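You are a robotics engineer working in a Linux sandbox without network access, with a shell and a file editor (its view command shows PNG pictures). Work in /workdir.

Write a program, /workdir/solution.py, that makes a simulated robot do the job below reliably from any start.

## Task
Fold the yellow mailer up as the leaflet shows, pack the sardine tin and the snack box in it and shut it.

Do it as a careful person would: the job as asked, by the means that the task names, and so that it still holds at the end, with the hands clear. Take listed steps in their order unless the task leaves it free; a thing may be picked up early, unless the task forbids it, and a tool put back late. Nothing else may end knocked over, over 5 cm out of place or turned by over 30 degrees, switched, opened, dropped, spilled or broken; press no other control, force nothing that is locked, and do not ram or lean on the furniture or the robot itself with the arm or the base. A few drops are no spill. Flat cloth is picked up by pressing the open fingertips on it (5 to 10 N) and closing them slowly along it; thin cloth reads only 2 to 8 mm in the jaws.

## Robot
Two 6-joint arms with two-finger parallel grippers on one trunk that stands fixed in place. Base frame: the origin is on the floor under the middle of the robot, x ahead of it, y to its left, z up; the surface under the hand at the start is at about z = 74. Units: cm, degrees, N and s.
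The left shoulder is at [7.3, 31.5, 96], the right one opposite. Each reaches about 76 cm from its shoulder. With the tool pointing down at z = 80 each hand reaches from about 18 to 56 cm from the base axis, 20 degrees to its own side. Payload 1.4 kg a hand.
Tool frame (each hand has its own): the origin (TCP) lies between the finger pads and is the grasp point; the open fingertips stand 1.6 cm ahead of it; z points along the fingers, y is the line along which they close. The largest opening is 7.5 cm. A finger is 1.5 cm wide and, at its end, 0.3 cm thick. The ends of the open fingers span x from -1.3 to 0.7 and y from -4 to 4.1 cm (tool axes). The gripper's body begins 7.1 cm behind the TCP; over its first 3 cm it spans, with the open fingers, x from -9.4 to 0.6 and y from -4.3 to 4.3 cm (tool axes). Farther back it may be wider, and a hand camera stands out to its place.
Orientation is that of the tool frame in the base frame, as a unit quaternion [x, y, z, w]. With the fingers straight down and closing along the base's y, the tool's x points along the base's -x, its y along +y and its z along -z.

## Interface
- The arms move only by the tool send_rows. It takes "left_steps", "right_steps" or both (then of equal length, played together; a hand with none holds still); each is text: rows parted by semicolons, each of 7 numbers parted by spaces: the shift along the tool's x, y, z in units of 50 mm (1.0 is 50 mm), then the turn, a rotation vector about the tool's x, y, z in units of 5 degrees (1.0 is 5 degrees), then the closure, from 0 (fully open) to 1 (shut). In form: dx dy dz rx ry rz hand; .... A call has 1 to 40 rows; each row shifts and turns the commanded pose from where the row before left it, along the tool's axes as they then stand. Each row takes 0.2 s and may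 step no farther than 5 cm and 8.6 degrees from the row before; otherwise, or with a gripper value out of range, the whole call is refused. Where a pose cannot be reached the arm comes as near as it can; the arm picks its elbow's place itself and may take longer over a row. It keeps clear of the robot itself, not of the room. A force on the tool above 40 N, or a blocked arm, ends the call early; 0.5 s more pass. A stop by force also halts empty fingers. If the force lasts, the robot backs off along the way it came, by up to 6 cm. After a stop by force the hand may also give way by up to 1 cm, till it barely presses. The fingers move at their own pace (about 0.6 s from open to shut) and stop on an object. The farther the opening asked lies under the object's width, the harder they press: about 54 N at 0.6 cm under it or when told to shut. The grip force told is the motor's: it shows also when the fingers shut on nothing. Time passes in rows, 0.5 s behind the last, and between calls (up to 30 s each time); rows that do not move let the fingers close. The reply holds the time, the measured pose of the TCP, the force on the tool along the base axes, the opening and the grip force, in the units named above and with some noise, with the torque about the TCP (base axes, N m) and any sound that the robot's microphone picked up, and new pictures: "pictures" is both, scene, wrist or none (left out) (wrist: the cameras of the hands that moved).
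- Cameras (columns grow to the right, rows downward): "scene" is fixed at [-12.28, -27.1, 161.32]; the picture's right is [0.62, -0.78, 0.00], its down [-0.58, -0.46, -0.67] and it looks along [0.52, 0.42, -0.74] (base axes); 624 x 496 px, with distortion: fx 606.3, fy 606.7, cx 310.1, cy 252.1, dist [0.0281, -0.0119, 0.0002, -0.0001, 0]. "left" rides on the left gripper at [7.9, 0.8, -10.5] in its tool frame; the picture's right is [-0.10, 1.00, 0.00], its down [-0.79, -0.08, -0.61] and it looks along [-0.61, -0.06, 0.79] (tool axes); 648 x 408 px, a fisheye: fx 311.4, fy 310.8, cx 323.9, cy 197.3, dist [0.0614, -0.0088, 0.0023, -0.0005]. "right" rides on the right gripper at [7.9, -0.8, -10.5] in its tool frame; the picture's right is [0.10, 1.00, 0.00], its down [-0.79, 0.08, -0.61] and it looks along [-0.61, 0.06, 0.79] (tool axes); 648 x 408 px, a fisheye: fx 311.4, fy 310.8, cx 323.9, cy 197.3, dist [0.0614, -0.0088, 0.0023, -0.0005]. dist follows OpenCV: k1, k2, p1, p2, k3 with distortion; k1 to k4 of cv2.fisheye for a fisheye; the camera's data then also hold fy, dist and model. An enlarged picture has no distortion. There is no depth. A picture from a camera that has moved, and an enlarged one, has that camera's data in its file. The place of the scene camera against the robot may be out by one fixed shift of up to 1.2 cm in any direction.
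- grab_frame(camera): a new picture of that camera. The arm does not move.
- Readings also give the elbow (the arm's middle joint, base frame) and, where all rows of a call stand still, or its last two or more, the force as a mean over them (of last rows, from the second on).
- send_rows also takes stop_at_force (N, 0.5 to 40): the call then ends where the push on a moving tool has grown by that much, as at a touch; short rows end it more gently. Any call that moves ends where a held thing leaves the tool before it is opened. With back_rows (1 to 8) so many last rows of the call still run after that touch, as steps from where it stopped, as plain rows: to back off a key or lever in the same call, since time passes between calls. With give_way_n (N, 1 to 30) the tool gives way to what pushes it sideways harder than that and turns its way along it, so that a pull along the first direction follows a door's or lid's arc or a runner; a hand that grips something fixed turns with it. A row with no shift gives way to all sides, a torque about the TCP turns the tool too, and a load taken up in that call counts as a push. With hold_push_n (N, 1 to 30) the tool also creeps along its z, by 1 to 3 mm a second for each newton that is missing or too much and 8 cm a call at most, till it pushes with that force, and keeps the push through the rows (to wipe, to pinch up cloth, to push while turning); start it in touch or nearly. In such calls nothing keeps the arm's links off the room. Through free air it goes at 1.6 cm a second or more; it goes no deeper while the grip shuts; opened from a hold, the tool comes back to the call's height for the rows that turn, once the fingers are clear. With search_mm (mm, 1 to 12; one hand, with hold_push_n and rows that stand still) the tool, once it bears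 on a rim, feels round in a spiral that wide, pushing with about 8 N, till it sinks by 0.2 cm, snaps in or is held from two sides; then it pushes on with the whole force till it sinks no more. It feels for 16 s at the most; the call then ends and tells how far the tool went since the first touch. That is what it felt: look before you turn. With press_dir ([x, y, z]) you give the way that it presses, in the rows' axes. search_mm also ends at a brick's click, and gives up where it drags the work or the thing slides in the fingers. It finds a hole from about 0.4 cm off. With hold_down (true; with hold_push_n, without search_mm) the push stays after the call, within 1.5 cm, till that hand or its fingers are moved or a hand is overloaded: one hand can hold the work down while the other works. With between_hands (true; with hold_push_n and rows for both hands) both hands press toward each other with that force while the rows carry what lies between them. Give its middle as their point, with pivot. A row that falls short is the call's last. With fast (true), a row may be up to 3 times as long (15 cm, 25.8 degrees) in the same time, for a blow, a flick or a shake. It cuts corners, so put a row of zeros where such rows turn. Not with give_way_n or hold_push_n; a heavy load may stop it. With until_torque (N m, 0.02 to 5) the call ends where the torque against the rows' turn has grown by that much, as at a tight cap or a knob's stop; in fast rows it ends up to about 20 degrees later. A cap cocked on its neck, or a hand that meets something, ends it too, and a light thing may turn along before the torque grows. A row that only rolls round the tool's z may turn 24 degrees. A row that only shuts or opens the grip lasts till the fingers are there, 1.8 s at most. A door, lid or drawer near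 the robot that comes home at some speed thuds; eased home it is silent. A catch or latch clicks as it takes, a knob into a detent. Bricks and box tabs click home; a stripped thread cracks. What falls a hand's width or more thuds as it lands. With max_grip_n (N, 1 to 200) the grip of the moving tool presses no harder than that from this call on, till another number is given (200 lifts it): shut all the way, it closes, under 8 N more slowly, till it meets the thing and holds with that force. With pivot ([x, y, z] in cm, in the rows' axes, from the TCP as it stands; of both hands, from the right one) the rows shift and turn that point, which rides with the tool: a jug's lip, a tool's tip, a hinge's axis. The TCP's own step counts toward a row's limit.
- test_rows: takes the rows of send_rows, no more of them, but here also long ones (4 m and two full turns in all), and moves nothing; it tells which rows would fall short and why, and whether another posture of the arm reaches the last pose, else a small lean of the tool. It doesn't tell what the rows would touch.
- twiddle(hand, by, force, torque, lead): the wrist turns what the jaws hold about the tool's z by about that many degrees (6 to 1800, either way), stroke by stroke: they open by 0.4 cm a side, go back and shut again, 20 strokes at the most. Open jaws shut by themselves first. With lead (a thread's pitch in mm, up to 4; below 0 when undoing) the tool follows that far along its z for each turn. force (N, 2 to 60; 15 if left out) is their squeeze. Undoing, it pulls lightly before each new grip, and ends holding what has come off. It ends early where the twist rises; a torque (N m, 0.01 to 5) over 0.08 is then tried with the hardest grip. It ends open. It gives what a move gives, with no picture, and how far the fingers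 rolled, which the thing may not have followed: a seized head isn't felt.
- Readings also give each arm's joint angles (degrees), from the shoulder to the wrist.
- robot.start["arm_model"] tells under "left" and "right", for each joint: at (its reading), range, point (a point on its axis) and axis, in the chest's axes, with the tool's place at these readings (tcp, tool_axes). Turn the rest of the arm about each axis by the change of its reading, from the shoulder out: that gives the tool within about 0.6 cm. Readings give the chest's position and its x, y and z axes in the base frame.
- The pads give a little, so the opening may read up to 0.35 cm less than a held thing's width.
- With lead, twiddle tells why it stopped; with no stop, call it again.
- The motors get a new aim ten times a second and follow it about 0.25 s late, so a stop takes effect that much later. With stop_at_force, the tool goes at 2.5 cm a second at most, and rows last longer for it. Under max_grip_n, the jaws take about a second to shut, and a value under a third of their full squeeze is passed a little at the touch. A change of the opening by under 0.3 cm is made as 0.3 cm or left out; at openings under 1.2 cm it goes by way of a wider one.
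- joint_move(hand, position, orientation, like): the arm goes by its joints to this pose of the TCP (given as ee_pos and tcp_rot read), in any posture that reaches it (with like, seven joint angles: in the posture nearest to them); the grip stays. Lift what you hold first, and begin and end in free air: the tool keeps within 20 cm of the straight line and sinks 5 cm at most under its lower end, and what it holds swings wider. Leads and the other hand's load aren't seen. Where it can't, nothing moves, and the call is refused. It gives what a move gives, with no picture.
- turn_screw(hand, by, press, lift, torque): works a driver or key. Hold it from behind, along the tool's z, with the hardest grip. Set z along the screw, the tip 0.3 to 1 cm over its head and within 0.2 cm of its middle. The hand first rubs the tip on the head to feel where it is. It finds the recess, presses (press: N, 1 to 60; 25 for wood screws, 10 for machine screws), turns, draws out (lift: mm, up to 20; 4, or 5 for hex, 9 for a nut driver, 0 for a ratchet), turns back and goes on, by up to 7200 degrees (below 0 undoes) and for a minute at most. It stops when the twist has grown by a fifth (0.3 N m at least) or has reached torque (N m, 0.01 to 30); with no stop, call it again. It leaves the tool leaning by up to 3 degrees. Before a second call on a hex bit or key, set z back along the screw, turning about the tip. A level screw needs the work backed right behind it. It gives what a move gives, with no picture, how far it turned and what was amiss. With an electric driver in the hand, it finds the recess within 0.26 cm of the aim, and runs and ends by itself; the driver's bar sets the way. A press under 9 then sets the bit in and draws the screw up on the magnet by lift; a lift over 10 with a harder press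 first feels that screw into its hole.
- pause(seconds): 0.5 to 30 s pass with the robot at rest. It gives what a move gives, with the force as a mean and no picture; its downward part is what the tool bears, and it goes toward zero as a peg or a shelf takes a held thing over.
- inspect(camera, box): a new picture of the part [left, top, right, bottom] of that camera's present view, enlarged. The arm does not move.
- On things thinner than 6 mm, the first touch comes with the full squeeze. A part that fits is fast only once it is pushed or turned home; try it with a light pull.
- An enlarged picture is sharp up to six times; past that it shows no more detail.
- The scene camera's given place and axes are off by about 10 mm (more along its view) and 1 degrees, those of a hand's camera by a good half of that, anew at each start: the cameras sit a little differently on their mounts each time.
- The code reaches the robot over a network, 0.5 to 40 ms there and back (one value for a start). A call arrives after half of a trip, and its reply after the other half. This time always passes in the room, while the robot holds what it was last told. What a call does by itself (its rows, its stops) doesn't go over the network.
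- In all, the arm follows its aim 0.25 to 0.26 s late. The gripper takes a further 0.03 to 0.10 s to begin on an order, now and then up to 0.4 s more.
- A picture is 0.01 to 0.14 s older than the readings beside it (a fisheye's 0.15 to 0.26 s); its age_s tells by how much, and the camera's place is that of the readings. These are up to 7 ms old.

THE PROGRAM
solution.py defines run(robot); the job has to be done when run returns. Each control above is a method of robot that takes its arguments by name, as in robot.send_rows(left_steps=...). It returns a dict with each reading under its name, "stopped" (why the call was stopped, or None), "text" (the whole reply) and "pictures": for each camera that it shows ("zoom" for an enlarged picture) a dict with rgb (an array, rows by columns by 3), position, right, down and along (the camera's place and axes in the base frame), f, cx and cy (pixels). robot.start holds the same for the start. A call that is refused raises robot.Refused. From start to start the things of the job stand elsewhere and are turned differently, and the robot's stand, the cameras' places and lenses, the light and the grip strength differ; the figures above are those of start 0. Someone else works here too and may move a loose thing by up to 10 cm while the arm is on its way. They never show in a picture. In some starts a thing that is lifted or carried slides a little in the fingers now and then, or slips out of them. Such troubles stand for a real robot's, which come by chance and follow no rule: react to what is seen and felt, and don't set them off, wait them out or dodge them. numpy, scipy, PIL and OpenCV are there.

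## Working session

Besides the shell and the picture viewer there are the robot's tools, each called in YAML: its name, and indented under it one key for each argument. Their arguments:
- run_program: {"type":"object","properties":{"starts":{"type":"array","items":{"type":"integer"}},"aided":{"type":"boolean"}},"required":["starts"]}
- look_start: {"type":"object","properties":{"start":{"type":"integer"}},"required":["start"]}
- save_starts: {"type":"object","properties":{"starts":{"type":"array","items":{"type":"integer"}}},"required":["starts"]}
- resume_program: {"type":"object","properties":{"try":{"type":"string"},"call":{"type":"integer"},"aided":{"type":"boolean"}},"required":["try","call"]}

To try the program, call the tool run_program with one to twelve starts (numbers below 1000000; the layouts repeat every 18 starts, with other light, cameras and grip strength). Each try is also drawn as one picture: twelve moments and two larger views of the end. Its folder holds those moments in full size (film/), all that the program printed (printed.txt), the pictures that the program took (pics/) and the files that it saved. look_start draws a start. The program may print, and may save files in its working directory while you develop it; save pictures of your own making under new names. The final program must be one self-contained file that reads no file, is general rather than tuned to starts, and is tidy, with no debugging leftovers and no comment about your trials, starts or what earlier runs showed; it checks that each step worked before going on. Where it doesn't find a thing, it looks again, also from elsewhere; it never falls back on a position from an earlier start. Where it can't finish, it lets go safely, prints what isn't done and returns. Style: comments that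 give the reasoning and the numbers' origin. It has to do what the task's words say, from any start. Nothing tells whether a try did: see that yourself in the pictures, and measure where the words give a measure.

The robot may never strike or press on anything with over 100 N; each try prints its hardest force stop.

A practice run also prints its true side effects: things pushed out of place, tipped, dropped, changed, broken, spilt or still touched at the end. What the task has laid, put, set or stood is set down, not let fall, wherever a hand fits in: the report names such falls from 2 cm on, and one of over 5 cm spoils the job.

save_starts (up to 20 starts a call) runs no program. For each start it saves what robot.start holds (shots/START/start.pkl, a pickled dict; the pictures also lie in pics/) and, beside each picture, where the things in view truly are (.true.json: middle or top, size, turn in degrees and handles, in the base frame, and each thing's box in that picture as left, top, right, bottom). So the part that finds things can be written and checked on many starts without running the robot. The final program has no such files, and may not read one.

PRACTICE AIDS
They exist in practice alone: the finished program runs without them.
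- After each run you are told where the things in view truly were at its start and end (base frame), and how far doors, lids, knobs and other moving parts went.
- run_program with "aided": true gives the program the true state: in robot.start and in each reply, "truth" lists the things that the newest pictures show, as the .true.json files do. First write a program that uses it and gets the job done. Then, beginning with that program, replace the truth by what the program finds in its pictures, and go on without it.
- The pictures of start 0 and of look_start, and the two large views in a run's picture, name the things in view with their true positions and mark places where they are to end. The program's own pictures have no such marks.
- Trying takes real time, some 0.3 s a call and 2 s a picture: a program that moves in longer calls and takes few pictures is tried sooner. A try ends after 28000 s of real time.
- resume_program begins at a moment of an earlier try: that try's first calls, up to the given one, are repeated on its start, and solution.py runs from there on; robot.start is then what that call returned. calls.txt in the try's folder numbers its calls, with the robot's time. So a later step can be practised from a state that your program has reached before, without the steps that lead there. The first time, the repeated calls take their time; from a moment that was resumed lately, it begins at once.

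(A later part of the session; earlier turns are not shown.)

```bash
cd /workdir && cat src/p1_base.py src/p2_box.py
```

```text
import cv2
import numpy as np
from scipy.ndimage import map_coordinates
from scipy.optimize import least_squares
from scipy.spatial.transform import Rotation

TABLE = 74.0


class Trouble(Exception):
    """A step did not turn out as it should."""


# ---------------------------------------------------------------- poses (cm, degrees)

def sind(a):
    return np.sin(np.radians(a))


def cosd(a):
    return np.cos(np.radians(a))


def rot(x=0.0, y=0.0, z=0.0):
    return cv2.Rodrigues(np.radians([x, y, z]))[0]


def rotvec(R):
    return Rotation.from_matrix(R[:3, :3]).as_rotvec(degrees=True)


def pose(p=(0, 0, 0), R=np.eye(3)):
    T = np.eye(4)
    T[:3, :3], T[:3, 3] = R, p
    return T


def inv(T):
    return pose(-T[:3, :3].T @ T[:3, 3], T[:3, :3].T)


def apply(T, points):
    return np.asarray(points, float) @ T[:3, :3].T + T[:3, 3]


def twist(x):
    return pose(x[:3], rot(*x[3:]))


def flat(x, y, heading, z=TABLE):
    return pose([x, y, z], rot(z=heading))


def heading(T):
    return np.degrees(np.arctan2(T[1, 0], T[0, 0]))


def about(point, R):
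    """The turn R about an axis through the point."""
    return pose(point, R) @ pose(-np.asarray(point, float))


def length(v):
    return np.linalg.norm(v, axis=-1)


# ---------------------------------------------------------------- the arms

TIP = np.array([0.1, 0, 1.6])           # middle of the fingers' ends, in the tool frame
DOWN = np.diag([-1.0, 1, -1])           # fingers straight down, closing along y
MIRROR = np.diag([1.0, -1, 1, 1])

# Links as robot.start["arm_model"] shows them: yaw, shoulder, elbow, wrist pitch, wrist side, roll.
UPPER_ARM, FOREARM, WRIST, ELBOW_KINK = 26.4, 25.22, 7.4, 13.76
HAND = np.array([4.44, 0, 16.64])
# A joint's motor yields to a load (80 N m/rad in the arm, 10 in the wrist), in degrees per N m.
GIVE = np.degrees(1 / np.array([80, 80, 80, 10, 10, 10.0]))
# What the readings don't show, as expected value and spread: six joint offsets, the camera's
# seat, the arm's seat on the chest, and each joint's flex behind its motor in degrees per N m.
FIT_MEAN = np.r_[np.zeros(16), -1.4, 0, 0, 0.09, 0.08, 0.83, 1.5, 0.7]
FIT_SPREAD = np.r_[[1.5] * 6, [0.5] * 3, [0.9] * 3, [0.5] * 3, [0.7] * 3, 1e-3, 0.03, 0.04, 0.15, 0.3, 0.3]
# The joints' friction: so many degrees a joint stops short of its command.
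FRICTION = np.array([0.12, 0.23, 0.22, 0.14, 0.15, 0.13])
MOST_TRIM = np.array([2.5, 2.5, 2.5, 7, 7, 5])          # degrees; about 8 N at the fingertips


def chain(sign, q):
    """Tool pose, and each joint's point and axis, at the joint angles q."""
    T, points, axes = pose([6, 30 * sign, 96]), [], []
    for offset, k, angle in (((0, 0, 0), 2, q[0]), ((2, 0, 0), 1, q[1]), ((0, 0, UPPER_ARM), 1, q[2] - ELBOW_KINK),
                             ((0, 0, FOREARM), 1, q[3] + ELBOW_KINK), ((0, 0, WRIST), 0, -q[4]), ((0, 0, 0), 2, q[5])):
        link, i, j = pose(offset), (k + 1) % 3, (k + 2) % 3
        link[i, i] = link[j, j] = cosd(angle)
        link[j, i] = sind(angle)
        link[i, j] = -link[j, i]
        T = T @ link
        points.append(T[:3, 3])
        axes.append(T[:3, k] * (-1 if k == 0 else 1))
    return T @ pose(HAND), np.array(points), np.array(axes)


def joints(sign, T):
    """Joint angles (elbow up) for a tool pose, and the degrees left to the nearest limit."""
    x, z = T[:3, 0], T[:3, 2]
    wrist = apply(T, -HAND) - [6, 30 * sign, 96]
    yaw = np.arctan2(wrist[1], wrist[0])
    ahead, aside = np.array([np.cos(yaw), np.sin(yaw), 0]), np.array([-np.sin(yaw), np.cos(yaw), 0])
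    pitch = np.arctan2(z @ ahead, z[2]) % (2 * np.pi)
    r, h = wrist @ ahead - 2 - WRIST * np.sin(pitch), wrist[2] - WRIST * np.cos(pitch)
    span = np.hypot(r, h)
    elbow = np.arccos(np.clip((span ** 2 - UPPER_ARM ** 2 - FOREARM ** 2) / (2 * UPPER_ARM * FOREARM), -1, 1))
    shoulder = np.arctan2(r, h) - np.arctan2(FOREARM * np.sin(elbow), UPPER_ARM + FOREARM * np.cos(elbow))
    x0 = ahead * np.cos(pitch) - [0, 0, np.sin(pitch)]
    q = np.degrees([yaw, shoulder, elbow, pitch - shoulder - elbow, np.arcsin(np.clip(z @ aside, -1, 1)),
                    np.arctan2(x @ np.cross(z, x0), x @ x0)]) + [0, 0, ELBOW_KINK, -ELBOW_KINK, 0, 0]
    return q, min(88 - abs(q[3]), 88 - abs(q[4]), 118 - abs(q[5]), 175 - q[2], 118 - q[1], 88 + q[1],
                  (UPPER_ARM + FOREARM - span) * 10)


def weight_torques(T, points, axes):
    """The arm's own weight at each joint (N m), less its usual value, which the offsets take up."""
    centres = np.r_[(points[1:4] + points[2:5]) / 2, [apply(T, [-4, 0, -11])]]
    carried = np.array([1.2, 0.9, 0.45, 0.8]) * (np.array([1, 2, 3, 5]) >= np.arange(6)[:, None])   # kg
    lever = carried @ centres - carried.sum(1)[:, None] * points
    return 0.098 * (lever[:, 0] * axes[:, 1] - lever[:, 1] * axes[:, 0]) - [0, 11, 6, 0, 0, 0]


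class Way:
    """A pose of the tool, with the jaws' gap and the force that the tool is to exert at its point pt."""

    def __init__(self, T, gap=None, force=(0, 0, 0), pt=TIP, torque=(0, 0, 0)):
        self.T, self.gap = T, gap
        self.force, self.pt, self.torque = (np.array(v, float) for v in (force, pt, torque))

    @property
    def point(self):
        return apply(self.T, self.pt)

    def but(self, **changes):
        return Way(**{**vars(self), **changes})

    def moved(self, frame):
        return Way(frame @ self.T, self.gap, frame[:3, :3] @ self.force, self.pt, frame[:3, :3] @ self.torque)

    def mirrored(self):
        m = np.array([1, -1, 1])
        return Way(MIRROR @ self.T @ MIRROR, self.gap, m * self.force, m * self.pt, -m * self.torque)

    def toward(self, goal, t):
        """Part way to the goal: its point goes straight while the tool turns evenly."""
        R = self.T[:3, :3] @ rot(*t * rotvec(inv(self.T) @ goal.T))
        mix = [a + t * (b - a) for a, b in ((apply(self.T, goal.pt), goal.point), (self.force, goal.force),
                                            (self.torque, goal.torque), (self.gap, goal.gap), (self.pt, goal.pt))]
        return Way(pose(mix[0] - R @ goal.pt, R), mix[3], mix[1], mix[4], mix[2])


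def way(point, R, gap=None, force=(0, 0, 0), pt=TIP):
    """The tool turned by R with its point pt at the given point."""
    return Way(pose(np.asarray(point, float) - R @ np.asarray(pt, float), R), gap, force, pt)


class Arm:
    """What is known of one arm. Poses are true ones, except 'read' and 'command'."""

    def __init__(self, name, reply):
        self.name, self.sign = name, 1 if name == "left" else -1
        self.fit = FIT_MEAN.copy()
        self.update(reply)
        self.mount = inv(self.read) @ camera_pose(reply["pictures"][name])
        self.rest_here(self.opening)

    def update(self, reply):
        self.read = pose(reply[self.name + "_ee_pos"], Rotation.from_quat(reply[self.name + "_tcp_rot"]).as_matrix())
        self.opening = reply[self.name + "_opening"]
        self.q = joints(self.sign, self.read)[0]

    def rest_here(self, gap):
        self.command, self.lead, self.trim = self.read, np.zeros(6), np.zeros(6)
        self.aim = Way(self.true(), gap)
        self.aim_q = self.q

    def refit(self, fit):
        self.fit = fit
        self.aim = self.aim.but(T=self.model(self.aim_q, weight_torques(*chain(self.sign, self.aim_q)), fit))

    def seat(self, fit):
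        root = np.array([6, 30 * self.sign, 92])
        return pose(root) @ twist(fit[12:18]) @ pose(-root)

    def model(self, q, torques, fit):
        return self.seat(fit) @ chain(self.sign, q + fit[:6] + fit[18:] * torques)[0]

    def true(self):
        """Where the tool is. The wrist's lag behind its command tells the load that bends it further."""
        lag = joints(self.sign, self.command)[0] - self.q - FRICTION * self.lead
        load = lag / GIVE * [0, 0, 0, 1, 1, 1]
        return self.model(self.q, weight_torques(*chain(self.sign, self.q)) - load, self.fit)

    def camera(self):
        return self.true() @ self.mount @ twist(self.fit[6:12])

    def margin(self, w):
        return joints(self.sign, inv(self.seat(self.fit)) @ w.T)[1]

    def correct(self, gain):
        """Trims the command by a share of what the tool lacks to its aim, and tells that in cm."""
        now, seat = self.true(), inv(self.seat(self.fit))
        lack = joints(self.sign, seat @ self.aim.T)[0] - joints(self.sign, seat @ now)[0]
        self.trim = np.clip(self.trim + gain * lack, -MOST_TRIM, MOST_TRIM)
        return max(length(apply(now, self.aim.pt) - self.aim.point), 0.15 * length(rotvec(inv(now) @ self.aim.T)))

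    def readings_for(self, w):
        """The joints' readings when the tool is at w and exerts its force, and the load on each joint."""
        q = joints(self.sign, inv(self.seat(self.fit)) @ w.T)[0]
        T, points, axes = chain(self.sign, q)
        load = (axes * (np.cross(apply(T, w.pt) - points, w.force) / 100 + w.torque)).sum(1)
        return q - self.fit[:6] - self.fit[18:] * (weight_torques(T, points, axes) - load), load

    def rows_to(self, w):
        """Rows that take the tool to w. The command leads by the load's give and by the friction."""
        q, load = self.readings_for(w)
        self.lead = np.clip(self.lead + (q - self.aim_q) / 0.3, -1, 1)
        goal = chain(self.sign, q + GIVE * load + FRICTION * self.lead + self.trim)[0]
        if joints(self.sign, goal)[1] < 0.5:
            raise Trouble(f"the {self.name} arm can't reach there")
        step = inv(self.command) @ goal
        self.command, self.aim, self.aim_q = goal, w, q
        return step


class Rig:
    """Both arms, moved together along lists of ways."""

    def __init__(self, robot):
        self.robot, self.reply = robot, robot.start
        self.left, self.right = self.arms = [Arm(name, robot.start) for name in ("left", "right")]

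    def call(self, control, **arguments):
        reply = getattr(self.robot, control)(**arguments)
        if "left_ee_pos" in reply:
            self.reply = reply
            for arm in self.arms:
                arm.update(reply)
        return reply

    def move(self, plan, step=3.0, turn=6.0, still=0, **options):
        """plan: {arm: way or ways}, played together, at most step cm and turn degrees a row."""
        plan = {arm: ways if isinstance(ways, list) else [ways] for arm, ways in plan.items()}
        before = {arm: dict(vars(arm)) for arm in plan}
        rows = {arm: [] for arm in plan}
        try:
            for i in range(max(map(len, plan.values()))):
                self.add_leg({arm: ways[min(i, len(ways) - 1)] for arm, ways in plan.items()}, step, turn, rows)
        except Trouble:
            for arm in plan:
                vars(arm).update(before[arm])
            raise
        for arm in plan:
            rows[arm] += [self.row(np.eye(4), arm.aim.gap)] * still
        heard = ""
        for first in range(0, len(rows[arm]), 40):
            reply = self.call("send_rows", **{arm.name + "_steps": ";".join(text[first:first + 40])
                                              for arm, text in rows.items()}, **options)
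            heard += reply["text"]
            if reply["stopped"] or "out of reach" in reply["text"]:
                for arm in plan:
                    arm.rest_here(arm.aim.gap)
                raise Trouble(reply["stopped"] or "an arm could not go on")
        return heard

    def fly(self, arm, ways):
        """Fast, through free air: straight, or by the joints where a straight line would leave their ranges."""
        path, seat, shares = [arm.aim.but(force=[0, 0, 0], torque=[0, 0, 0])], arm.seat(arm.fit), np.arange(1, 8) / 8
        for w in ways if isinstance(ways, list) else [ways]:
            last, w = path[-1], w.but(gap=path[-1].gap if w.gap is None else w.gap)
            if min(arm.margin(last.toward(w, t)) for t in shares) < min(4, arm.margin(last), arm.margin(w)):
                a, b = (joints(arm.sign, inv(seat) @ v.T)[0] for v in (last, w))
                path += [Way(seat @ chain(arm.sign, a + t * (b - a))[0], w.gap) for t in shares]
            path.append(w)
        arm.trim = np.zeros(6)
        self.move({arm: path[1:]}, step=4, turn=8)

    def settle(self, plan, tries=3, within=0.15, gain=0.7, **options):
        """As move, and then makes up for what friction and loads keep the tools short of their aims."""
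        heard = ""
        for _ in range(tries):
            heard += self.move(plan, **options)
            plan = {arm: arm.aim for arm in plan}
            if max([arm.correct(gain) for arm in plan]) < within:
                break
        return heard

    def add_leg(self, goals, step, turn, rows):
        starts = {arm: arm.aim for arm in goals}
        goals = {arm: w if w.gap is not None else w.but(gap=arm.aim.gap) for arm, w in goals.items()}
        count = max(max(length(w.point - apply(starts[arm].T, w.pt)) / step,
                        length(rotvec(inv(starts[arm].T) @ w.T)) / turn) for arm, w in goals.items())
        count = max(1, int(np.ceil(count - 1e-6)))
        for k in range(1, count + 1):
            steps = {arm: arm.rows_to(starts[arm].toward(w, k / count)) for arm, w in goals.items()}
            # A change of the lead may make a row too long (5 cm, 8.6 degrees): it is split.
            parts = 1 + int(max(max(length(D[:3, 3]) / 4.9, length(rotvec(D)) / 8.5) for D in steps.values()))
            for arm, D in steps.items():
                R = rot(*rotvec(D) / parts)
                rows[arm] += [self.row(pose(np.linalg.matrix_power(R.T, n) @ D[:3, 3] / parts, R), arm.aim.gap)
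                              for n in range(parts)]

    @staticmethod
    def row(step, gap):
        return " ".join(f"{v:.6f}" for v in (*step[:3, 3] / 5, *rotvec(step) / 5, np.clip(1 - gap / 7.5, 0, 1)))


# ---------------------------------------------------------------- the mailer
# Its frame: origin under the middle of the floor, X toward the lid, Y to the left. The sizes
# are measured on the flat blank; a crease turns about the middle of the card's thickness.

CARD = 0.3
HALF_X, RIM, LID_CREASE, TUCK_CREASE = 6.15, 6.4, 12.44, 24.36


def symmetric(half):
    return half + [(x, -y) for x, y in half[::-1] if y]


# name: (parent, a point of the crease, direction away from the crease, outline)
PANELS = {
    "floor": (None, (0, 0), (1, 0), symmetric([(-HALF_X, 10.32), (HALF_X, 10.32)])),
    "front": ("floor", (-HALF_X, 0), (-1, 0),
              symmetric([(-11.31, 0), (-11.45, 0.55), (-11.85, 0.95), (-12.4, 1.1), (-12.4, 10.03), (-HALF_X, 10.03)])),
    "back": ("floor", (HALF_X, 0), (1, 0), symmetric([(HALF_X, 10.03), (LID_CREASE, 10.03)])),
    "lid": ("back", (LID_CREASE, 0), (1, 0), symmetric([(LID_CREASE, 9.25), (TUCK_CREASE, 9.25)])),
    "tuck": ("lid", (TUCK_CREASE, 0), (1, 0),
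             symmetric([(TUCK_CREASE, 8.76), (28.0, 8.75), (28.75, 8.57), (29.49, 8.09), (29.93, 7.4), (30.12, 6.65)])),
}
SIDE_PANELS = {
    "front ear": ("front", (-HALF_X, 10), [(-12.19, 10), (-11.96, 13.25), (-10.6, 15.71), (-6.85, 15.71),
                                           (-6.47, 15.35), (-6.47, 10)]),
    "back ear": ("back", (HALF_X, 10), [(6.47, 10), (6.47, 15.35), (6.85, 15.71), (10.66, 15.71), (12.04, 13.25),
                                        (12.25, 10)]),
    "outer": ("floor", (0, 10.32), [(-6.3, 10.32), (-6.3, 16.65), (6.3, 16.65), (6.3, 10.32)]),
    "top": ("outer", (0, 16.63), [(-5.87, 16.63), (-5.87, 17.31), (5.87, 17.31), (5.87, 16.63)]),
    "inner": ("top", (0, 17.31), [(-5.87, 17.31), (-5.57, 23.37), (-4.55, 23.37), (-4.4, 23.75), (-2.1, 23.75),
                                  (-1.95, 23.37), (1.95, 23.37), (2.1, 23.75), (4.4, 23.75), (4.55, 23.37),
                                  (5.57, 23.37), (5.87, 17.31)]),
    "wing": ("lid", (LID_CREASE, 9.21), [(12.7, 9.21), (12.9, 10.15), (13.29, 11.03), (13.99, 11.91), (15.04, 12.86),
                                         (16.49, 13.85), (17.8, 14.59), (21.88, 14.59), (23.74, 9.21)]),
}
PANELS.update({f"{side} {name}": (f"{side} {parent}" if parent in SIDE_PANELS else parent, (x, sign * y), (0, sign),
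                                  [(a, sign * b) for a, b in outline])
               for side, sign in (("left", 1), ("right", -1))
               for name, (parent, (x, y), outline) in SIDE_PANELS.items()})


def fold(angles):
    """For each panel, the motion that takes it from its place in the flat blank to its folded place."""
    placed = {None: np.eye(4)}
    for name, (parent, crease, (dx, dy), _) in PANELS.items():
        a = angles.get(name, 0)
        placed[name] = placed[parent] @ about([*crease, CARD / 2], rot(a * dy, -a * dx)) if a else placed[parent]
    return placed


def on_panel(name, angles, x, y, off=0.0):
    """The point (x, y) of the flat blank when folded, off cm away from the panel's outer face."""
    return apply(fold(angles)[name], [x, y, -off])
```

```bash
cd /workdir && cat src/p3_vision.py src/p4_ways.py
```

```text
# ---------------------------------------------------------------- seeing

def camera_pose(picture):
    axes = np.array([picture["right"], picture["down"], picture["along"]]).T
    return pose(picture["position"], Rotation.from_matrix(axes).as_matrix())


# The bench as a map: x and y of its cells, 1 cm each.
MAP_X, MAP_Y = np.arange(-10.0, 96), np.arange(-75.0, 76)


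class View:
    """A picture, the pose of its camera, and which of its pixels have which thing's colour."""

    def __init__(self, picture, camera):
        self.lens, self.camera = picture, camera
        self.rgb = cv2.GaussianBlur(picture["rgb"].astype(np.float32), (0, 0), 0.7)
        hue, saturation, value = np.moveaxis(cv2.cvtColor(self.rgb, cv2.COLOR_RGB2HSV), -1, 0)
        self.yellow = (hue > 33) & (hue < 68) & (saturation > 0.55) & (value > 40)
        self.green = (hue > 80) & (hue < 175) & (saturation > 0.1) & (saturation < 0.6) & (value > 45)
        self.blue = (hue > 200) & (hue < 240) & (saturation > 0.33) & (value > 70)
        self.red = ((hue < 13) | (hue > 340)) & (saturation > 0.33) & (value > 30)
        self.dark = (value < 85) & ~(self.yellow | self.green)          # a hand, mostly

    def project(self, points, camera=None):
        x, y, z = np.moveaxis(apply(inv(self.camera if camera is None else camera), points), -1, 0)
        k, r = self.lens.get("dist", np.zeros(5)), np.hypot(x, y) + 1e-9
        if self.lens.get("model") == "fisheye":
            t = np.arctan2(r, z)
            scale = t * np.polyval([k[3], k[2], k[1], k[0], 1], t * t) / r
        else:
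            z = np.maximum(z, 0.7 * r)          # what lies far outside stays outside
            scale = np.polyval([k[1], k[0], 1], (r / z) ** 2) / z
        f = self.lens["f"]
        return np.stack([f * x * scale + self.lens["cx"], self.lens.get("fy", f) * y * scale + self.lens["cy"]], -1)

    def at(self, layer, points):
        """The layer's values where the points show; 0 outside the picture."""
        u = self.project(points)
        return map_coordinates(layer.astype(np.float32), [u[..., 1], u[..., 0]], order=1)

    def from_above(self, layer, z=TABLE, xs=MAP_X, ys=MAP_Y):
        return self.at(layer, np.stack([*np.meshgrid(xs, ys, indexing="ij"), np.full((len(xs), len(ys)), z)], -1))


def footprint(frame, xs=MAP_X, ys=MAP_Y):
    """The cells that the flat blank covers."""
    return panel_at(apply(inv(frame), np.stack([*np.meshgrid(xs, ys, indexing="ij"), np.zeros((len(xs), len(ys)))], -1))) >= 0


def draw_panels():
    """The flat blank at 20 pixels a cm, each panel drawn with its number."""
    image = np.full((1400, 1400), -1, np.int16)
    for number, (*_, outline) in enumerate(PANELS.values()):
        cv2.fillPoly(image, [np.round(np.array(outline)[:, ::-1] * 20 + 700).astype(np.int32)], number)
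    return image


def panel_at(points):
    i = np.clip(np.round(points[..., :2] * 20 + 700), 0, 1399).astype(int)
    return PANEL_IMAGE[i[..., 0], i[..., 1]]


def edge_samples():
    """Points every 0.6 cm along all panels' edges: panel's number, point, direction, outward direction."""
    found = []
    for number, (*_, outline) in enumerate(PANELS.values()):
        corners = np.c_[outline, np.zeros(len(outline))]
        sense = np.sign(np.cross(corners, np.roll(corners, -1, 0))[:, 2].sum())
        for a, b in zip(corners, np.roll(corners, -1, 0)):
            along = (b - a) / length(b - a)
            for t in np.linspace(0, 1, int(length(b - a) / 0.6) + 2)[1:-1]:
                found.append((number, a + t * (b - a), along, sense * np.cross(along, [0, 0, 1])))
    return [np.array(column) for column in zip(*found)]


PANEL_IMAGE = draw_panels()
EDGE_PANEL, EDGE_POINT, EDGE_ALONG, EDGE_OUT = edge_samples()


def find_blank(views, near=None):
    """The flat blank's frame to 1 cm and 2 degrees: its shape is to be yellow, a band round it not."""
    seen = np.clip(sum(v.from_above(1.0 * v.yellow - v.green, TABLE + CARD) for v in views), -1, 1).astype(np.float32)
    cells, best = np.arange(-34.0, 35), (-np.inf,)
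    for angle in np.arange(-180, 180, 4) if near is None else heading(near) + np.arange(-30, 31, 3):
        inside = footprint(flat(0, 0, angle), cells, cells).astype(np.float32)
        score = cv2.filter2D(seen, -1, 2 * inside - cv2.dilate(inside, np.ones((7, 7))), borderType=cv2.BORDER_CONSTANT)
        i, j = np.unravel_index(score.argmax(), score.shape)
        best = max(best, (score[i, j] / inside.sum(), MAP_X[i], MAP_Y[j], angle))
    return flat(*best[1:]) if best[0] > 0.4 else None


class Item:
    """One of the goods. Both are 2 cm high; patch is the size of what has its colour, seen from above."""

    def __init__(self, name, colour, patch, width, grip, coloured_sides):
        self.name, self.colour, self.patch, self.width, self.grip = name, colour, patch, width, grip
        self.coloured_sides, self.frame = coloured_sides, None


def find_item(view, item, level=0.0):
    """The item's frame, with X along it, and by how many cm its size is off; None if it doesn't show whole."""
    xs, ys, z = np.arange(12, 85, 0.15), np.arange(-65, 75, 0.15), TABLE + level + 2
    mask = (view.from_above(getattr(view, item.colour), z, xs, ys) > 0.5).astype(np.uint8)
    mask = cv2.morphologyEx(cv2.morphologyEx(mask, cv2.MORPH_OPEN, np.ones((2, 2))), cv2.MORPH_CLOSE, np.ones((7, 7)))
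    eye, found = view.camera[:3, 3], []
    for contour in cv2.findContours(mask, cv2.RETR_EXTERNAL, cv2.CHAIN_APPROX_SIMPLE)[0]:
        if not 30 < cv2.contourArea(contour) * 0.15 ** 2 < 200:
            continue
        shape = (cv2.convexHull(contour)[:, 0, ::-1] * 0.15 + [xs[0], ys[0]]).astype(np.float32)
        if item.coloured_sides:         # the top is where the outline, laid on the top's and on the foot's level, overlaps
            foot = (eye[:2] + (shape - eye[:2]) * (eye[2] - z + 2) / (eye[2] - z)).astype(np.float32)
            area, shape = cv2.intersectConvexConvex(shape, foot)
            if area < 20:
                continue
        (x, y), (a, b), angle = cv2.minAreaRect(shape)
        frame = flat(x, y, angle if a > b else angle + 90, TABLE + level)
        # A can's side may have the same size and colour, but its lid, not the bench, shows behind it.
        around = apply(frame, [[7.2 * np.clip(1.5 * cosd(t), -1, 1), 4 * np.clip(1.5 * sind(t), -1, 1), 2] for t in range(0, 360, 9)])
        odd = 1 - view.at(view.green | view.yellow | view.dark | getattr(view, item.colour), around).mean()
        off = max(abs(max(a, b) - item.patch[0]), abs(min(a, b) - item.patch[1])) + 5 * odd
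        if off < 0.8 + 0.012 * length(eye - frame[:3, 3]) and length(eye[:2] - [x, y]) < 1.7 * (eye[2] - z):
            found.append((off, frame))
    return min(found, key=lambda f: f[0])[::-1] if found else None


def panel_frames(angles):
    placed = fold(angles)
    return np.array([placed[name] for name in PANELS])


def outline(frames, eye):
    """The edge samples that stand against the background as seen from the eye (mailer's frame)."""
    F = frames[EDGE_PANEL]
    along, out = (np.einsum("nij,nj->ni", F[:, :3, :3], v) for v in (EDGE_ALONG, EDGE_OUT))
    ray = np.einsum("nij,nj->ni", F[:, :3, :3], EDGE_POINT) + F[:, :3, 3] - eye
    facing = (ray * F[:, :3, 2]).sum(1) / length(ray)
    flat_points = EDGE_POINT + np.outer(facing < 0, [0, 0, CARD])        # on the face that is seen
    ray += F[:, :3, 2] * flat_points[:, 2:]
    side = np.cross(ray, along)
    side *= (np.sign((side * out).sum(1)) / length(side))[:, None]
    free = np.abs(facing) > 0.2
    for number, frame in enumerate(frames):
        start = apply(inv(frame), eye)
        for offset in (0.35, 0.8):
            d = (ray + offset * side) @ frame[:3, :3]
            t = (CARD / 2 - start[2]) / (d[:, 2] + 1e-9)
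            free &= (t < 0) | (panel_at(start + t[:, None] * d) != number)
    return EDGE_PANEL[free], flat_points[free], side[free]


def find_edges(view, pixels, normals, reach):
    """Where, within reach along each normal, the card's yellow ends against something that is no hand."""
    s = np.arange(-reach - 4, reach + 4.01, 0.5)
    line = pixels[:, None] + s[None, :, None] * normals[:, None]
    R, G, B = (map_coordinates(view.rgb[..., c], [line[..., 1], line[..., 0]], order=1, cval=np.nan) for c in range(3))
    yellow = np.minimum(R, G) - B
    inner, outer = np.s_[:, :-16], np.s_[:, 16:]
    drop = np.nan_to_num(yellow[:, 6:-10] - yellow[:, 10:-6]) * (yellow[inner] > 35) * (yellow[outer] < 0.35 * yellow[inner])
    drop *= (G[outer] > 0.45 * G[inner]) | (G[outer] > 1.15 * R[outer])
    k, i = np.clip(drop.argmax(1), 1, drop.shape[1] - 2), np.arange(len(pixels))
    a, b, c = drop[i, k - 1], drop[i, k], drop[i, k + 1]
    found = (b > 14) & (a > 0) & (c > 0) & (b >= a) & (b >= c)
    return pixels + (s[8:-8][k] + 0.25 * (a - c) / np.where(found, a - 2 * b + c - 1e-6, 1))[:, None] * normals, found


def fit_outline(view, frame, angles, spread, loose, reaches):
    """Moves the mailer's frame and its loose creases till its outline lies on the picture's edges.

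    spread (x, y, z, three turns) and loose {crease: degrees} tell how far off these may be.
    Gives the frame, the angles, how many edge points fit, and how exactly each unknown is known."""
    x, spread = np.zeros(6 + len(loose)), np.r_[spread, list(loose.values())]

    def model(x):
        return frame @ twist(x[:6]), {**angles, **{name: angles[name] + d for name, d in zip(loose, x[6:])}}

    def show(x, panels, points, shift=0):
        moved, turned = model(x)
        F = panel_frames(turned)[panels]
        return view.project(apply(moved, np.einsum("nij,nj->ni", F[:, :3, :3], points) + F[:, :3, 3] + shift))

    for reach in reaches:
        moved, turned = model(x)
        panels, points, sides = outline(panel_frames(turned), apply(inv(moved), view.camera[:3, 3]))
        pixels = show(x, panels, points)
        normals = show(x, panels, points, 0.05 * sides) - pixels
        normals /= length(normals)[:, None]
        edges, found = find_edges(view, pixels, normals, reach)
        panels, points, edges, normals = panels[found], points[found], edges[found], normals[found]
        soft = max(0.5, reach / 6)
        for _ in range(4):          # Gauss-Newton; points far off count less
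            pixels = show(x, panels, points)
            miss = ((edges - pixels) * normals).sum(1)
            J = np.array([((show(x + 0.01 * e, panels, points) - pixels) * normals).sum(1) / 0.01 for e in np.eye(len(x))]).T
            weight = 1 / (1 + (miss / soft) ** 2) / (3 * soft) ** 2         # neighbouring points err together
            H = J.T @ (J * weight[:, None]) + np.diag(spread ** -2.0)
            x = x + np.linalg.solve(H, J.T @ (weight * miss) - x / spread ** 2)
    return *model(x), int((np.abs(miss) < 1.5).sum()), np.sqrt(np.diag(np.linalg.inv(H)))


def find_fingertips(views, mount, opening):
    """Each open finger's end in the tool frame and in the picture. Of all the pictures only the fingers stay dark."""
    bright, tips = np.percentile([v.rgb[..., 1] for v in views], 75, axis=0).astype(np.float32), []
    for sign in (1, -1):
        point = np.array([0.65, sign * (opening / 2 + 0.1), 1.55])
        u, v = np.round(views[0].project(point, mount)).astype(int)
        patch = cv2.resize(bright[v - 32:v + 40, u - 34:u + 34], None, fx=6, fy=6)
        blobs = cv2.connectedComponents((patch < (np.percentile(patch[-40:], 15) + np.median(patch[:60])) / 2).astype(np.uint8))[1]
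        if blobs[-1].any():
            finger = blobs == np.bincount(blobs[-1][blobs[-1] > 0]).argmax()
            row = np.flatnonzero(finger.any(1))[0]
            column = np.nonzero(finger[row:row + 12])[1].mean()
            tips.append((point, np.array([u - 34 + (column + 0.5) / 6 - 0.5, v - 32 + row / 6 - 0.5])))
    return tips


def calibrate(sightings, frames):
    """Fits both arms to what their cameras saw of the blank, and gives the blank's frames more exactly.

    sightings: {arm: [(readings, view, the blank's frame as its camera saw it, index into frames)]}"""
    arms = list(sightings)
    tips = {arm: find_fingertips([s[1] for s in sightings[arm]], arm.mount, 7.5) for arm in arms}
    weights = {arm: [weight_torques(*chain(arm.sign, s[0])) for s in sightings[arm]] for arm in arms}

    def blanks(x):
        return [frame @ flat(*d, 0) for frame, d in zip(frames, x[24 * len(arms):].reshape(-1, 3))]

    def misses(x):
        out, where = [0.1 * x[24 * len(arms):]], blanks(x)
        for arm, fit in zip(arms, x[:24 * len(arms)].reshape(-1, 24)):
            mount = arm.mount @ twist(fit[6:12])
            for (q, view, seen, index), torques in zip(sightings[arm], weights[arm]):
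                D = inv(arm.model(q, torques, fit)) @ where[index] @ inv(seen) @ inv(mount)
                out += [D[:3, 3] / 0.06, np.degrees(cv2.Rodrigues(D[:3, :3])[0].ravel()) / 0.15]
            out += [(fit - FIT_MEAN) / FIT_SPREAD] + [(view.project(p, mount) - pixel) / 0.5 for p, pixel in tips[arm]]
        return np.concatenate(out)

    best = least_squares(misses, np.concatenate([arm.fit for arm in arms] + [np.zeros(3 * len(frames))]),
                         loss="soft_l1", f_scale=3, max_nfev=10)
    for arm, fit in zip(arms, best.x[:24 * len(arms)].reshape(-1, 24)):
        arm.refit(fit)
    return blanks(best.x), best.fun


# ---------------------------------------------------------------- strokes
# All in the mailer's frame and for the left hand; the right hand's are their mirror images.

def across(lean=0.0, pitch=0.0):
    """Jaws closing along X. The wrist leans to the hand's own side and, by pitch, toward the lid."""
    return rot(y=pitch) @ rot(-lean) @ rot(z=-90) @ DOWN


def along(lean=0.0, pitch=0.0):
    """The same with the jaws closing along Y."""
    return rot(-lean) @ rot(y=pitch) @ DOWN


def slanted(elevation, azimuth=0.0, spin=0.0):
    """Fingers coming in low from the side, the wrist swung toward the front by azimuth."""
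    return rot(z=azimuth) @ along(90 - elevation) @ rot(z=-spin)


def finger(gap, side, x=0.1):
    """The inner edge of one finger's end. For across, side 1 is the finger nearer the lid."""
    return [x, side * gap / 2, 1.6]


def rolled(angle):
    """The floor tipped up about the back crease."""
    return about([HALF_X, 0, CARD / 2], rot(y=angle))


def heeled(angle):
    """The mailer tipped about the floor's edge on the hand's own side, which lifts the other side."""
    return about([0, 10.32, 0], rot(-angle))


def overlook():
    """The camera looks at the whole mailer from the front corner, 30 cm away."""
    return way([1, 0, 5], rot(z=35) @ across(28), 7.5, pt=[-2, 0, 20]).but(pt=TIP)


def beside():
    """High beside the mailer: the way from one stroke to the next leads through here."""
    return way([-2, 27, 14], rot(z=30) @ across(30), 3)


def pinch(pitch, lean, x=-5.4, z=CARD, gap=7.5, press=0):
    """One fingertip on the floor next to the front crease, the other beyond the front wall's edge."""
    return way([x, 3, z], across(lean, pitch), gap, [0, 0, -press], finger(gap, 1, 0.65 if lean else 0.1))


def wall_grip(angle, gap=None, back=0.0):
    """The front wall between the pads. The hand leans to its own side to leave the middle free."""
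    return way([-HALF_X, 4.2 + back * sind(42), 2.55 + back * cosd(42)], across(42), gap).moved(
        about([-HALF_X, 0, CARD / 2], rot(y=angle - 90)))


def lid_push(angle, r, y, off, elevation, azimuth):
    """Shut fingers behind the lid, r cm from the back crease."""
    return way(on_panel("back", {"back": angle}, HALF_X + r, y, off), slanted(elevation, azimuth), 0)


# They go in flat under the wing and stand up as the lid comes over; the last column is the
# angle to which the holding hand leans the front wall meanwhile, to keep out of the lid's way.
LID_PUSH = [(50, 15, 9.8, 1.5, 17, 0, 105), (75, 14.3, 8.8, 1, 20, 3, 105), (100, 13, 8, 0.7, 28, 6, 90),
            (115, 12, 7.5, 0.6, 40, 8, 75), (128, 11, 7.5, 0.5, 52, 10, 60), (138, 9.6, 7.5, 0.4, 58, 10, 50),
            (147, 8.5, 7.5, 0.3, 62, 10, 46)]


def back_ear_push(wall, angle, u, r, off, azimuth):
    """Shut fingers on the back ear, u cm from its crease and r cm above the floor."""
    point = on_panel("left back ear", {"back": wall, "left back ear": angle}, HALF_X + r, 10 + u, off)
    return way(point, slanted(30, azimuth, 10), 0)


def front_ear_push(angle, u, off, azimuth):
    point = on_panel("left front ear", {"front": 90, "left front ear": angle}, -HALF_X - 3, 10 + u, off)
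    return way(point, slanted(42, azimuth, -90), 0)


# A crease keeps a little over half of its greatest bend, so the ears go to 160 to stay at 90.
# The back ear is pushed low down, where the push doesn't bend its wall back.
BACK_EAR = [(0, 8, 1.5, 1.8, 2), (0, 4.2, 1.5, 1.8, 2), (30, 4.2, 1.5, 0.8, 10), (60, 4.2, 1.5, 0.6, 18),
            (90, 4.2, 1.4, 0.4, 25), (120, 4.2, 1.4, 0.3, 28), (145, 4.3, 1.4, 0.4, 30), (160, 4.4, 1.4, 0.5, 32)]
FRONT_EAR = [(0, 8, 1.6, 5), (0, 4, 1.6, 5), (30, 4.1, 0.6, 5), (60, 4.2, 0.6, 3), (90, 4.2, 0.6, 0),
             (120, 4.2, 0.5, -3), (145, 4.3, 0.4, -6), (160, 4.4, 0.3, -8)]


def side_push(outer, over, u, off, lean, gap, pitch, x):
    """The leading finger under the inner wall, u cm from its crease; over is the bend of both top creases."""
    top = min(0.72 * over, 92)
    point = on_panel("left inner", {"left outer": outer, "left top": top, "left inner": over - top}, x, 17.31 + u, off)
    return way(point, along(lean, pitch), gap, [0, 0, -3 * (over > 80)], finger(gap, -1))


# The shut fingers raise the side; then they open, so that the trailing one stays outside the
# outer wall while the leading one draws the inner wall over and down.
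SIDE_PUSH = [(20, 0, 4.4, 1.5, 55, 0, -22, 1), (40, 0, 4.5, 0.7, 55, 0, -28, 1.5), (65, 0, 4.6, 0.3, 52, 0, -38, 2.2),
             (92, 0, 4.6, 0.1, 46, 3, -45, 2.5), (90, 35, 4.6, 0.1, 40, 6, -45, 2.5), (90, 65, 4.6, 0, 32, 7, -45, 2.5),
             (90, 90, 4.6, 0, 25, 7.2, -45, 2.5), (90, 112, 4.7, 0, 18, 6.5, -45, 2.5),
             (90, 135, 4.9, 0, 10, 5, -45, 2.5), (90, 152, 5.2, 0, 3, 3.8, -45, 2.5)]


def side_grip(gap, z, y=9.9, press=0, pt=TIP):
    """The jaws astride the doubled side wall, so low that the palm lies just over its top."""
    return way([2.5, y, z], along(0, -45), gap).but(force=[0, 0, -press], pt=pt)


PALM = [0.6, 0, -7.1]


def wing_push(angle, u, off, gap, lid=0, push=0):
    """The finger nearer the front leads the wing round; the lid gives way by the angle lid meanwhile."""
    point = on_panel("left wing", {"back": 88.5, "lid": lid, "left wing": angle}, LID_CREASE + 5.2, 9.21 + u, off)
    return way(point, across(72), gap, [-push * cosd(angle), -push * sind(angle), 0], finger(gap, -1))


WING_PUSH = [(0, 8, 1.6, 5), (0, 4, 1.6, 5), (20, 4.2, 0.3, 6, 13, 4), (45, 4.2, 0.3, 7, 16, 4), (70, 4.2, 0.3, 7.5, 11, 4),
             (95, 4.1, 0.3, 7.5, 3, 4), (120, 4, 0.2, 6.2, 0, 4), (145, 4, 0.1, 4.2, 0, 4)]


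def wing_pinch(gap):
    """The wing and the lid between the pads."""
    return way([6.3, 5.2, 11.6], across(72), gap)


def backstop(push=0.0):
    """Shut fingers behind the back wall, so that the mailer can't slide away from the lid's hand."""
    return way([6.9, 1.2, 3.1], slanted(20), 0, [-push, 0, 0])


def lid_angles(lid, tuck=0):
    return {"back": 89.5, "lid": lid, "tuck": tuck}


def tuck_grip(angle, gap=None, back=0.0):
    """The tuck flap of the upright lid between the pads, turned to the angle."""
    lying = way([TUCK_CREASE + 3.3 + back * sind(35), 5.3 + back * cosd(35), CARD / 2], rot(y=90) @ across(55) @ rot(z=180), gap)
    return lying.moved(fold(lid_angles(0, angle))["tuck"]).but(torque=[0, -0.2 * angle / 80, 0])


def corner_pinch(lid, tuck, up=0, share=0.6, a=4.0, off=0.0):
    """The front fingertip on the tuck flap, the rear one on the lid a cm from their crease, or lifted by up.

    The force is a share of what the two creases' moments (up to 0.22 N m) ask for."""
    u = 3.7
    p = on_panel("tuck", lid_angles(lid, tuck), TUCK_CREASE + u, -3, off)
    d = on_panel("lid", lid_angles(lid, tuck), TUCK_CREASE - a, -3, off) - p
    gap, turn = min(7.5, length(d)), lid + tuck
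    normal = np.interp(tuck, [41, 80, 110], [0, 16, 22]) / u
    lengthwise = (np.interp(lid, [0, 20, 70], [0, 16, 22]) - normal * (u + 11.92 * cosd(tuck))) / (11.92 * sind(tuck))
    force = [-share * (normal * cosd(turn) + lengthwise * sind(turn)), 0, 0.7 * (lengthwise * cosd(turn) - normal * sind(turn))]
    return way(p, across(25, -np.degrees(np.arctan2(d[2], d[0])) - up), gap, force, finger(gap, -1, 0.6))


# First the front finger alone pushes, then both pinch the corner, which bends the flap far enough
# (105 degrees) for its end to pass inside the front wall.
CORNER = [(10, 45, 85), (20, 50, 70), (29, 55, 55), (35, 65, 40), (39, 80, 22), (42, 95, 8), (46, 105, 0, 0.5),
          (52, 107, 0, 0.3, 4.3), (58, 107, 0, 0.3, 4.6), (64, 107, 0, 0.3, 5), (69, 104, 0, 0.3, 5.5)]


def lid_drive(lid, x, z, gap, press):
    """The front fingertip waits at the rim while the hand pitches, so that the rear one takes the lid down."""
    height = CARD / 2 - (x - HALF_X) * cosd(lid - 0.5) - (z - 6.44) * sind(lid - 0.5)
    pitch = np.degrees(np.arccos(np.clip(height / gap, -1, 1))) - lid
    return way([x, -3, z], across(25, pitch), gap, [0, 0, -press], finger(gap, -1, 0.6))


DRIVE = [(75, -5.6, 7, 6, 2), (81, -6.2, 6.9, 6.3, 3), (85, -6.8, 6.6, 7.2, 3), (89, -7, 6.3, 7.5, 3)]


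def lid_press(x, press, z=6.6):
    """One fingertip on the shut lid."""
    return way([x, -3, z], across(0, -10), 7.5, [0, 0, -press], finger(7.5, 1))
```

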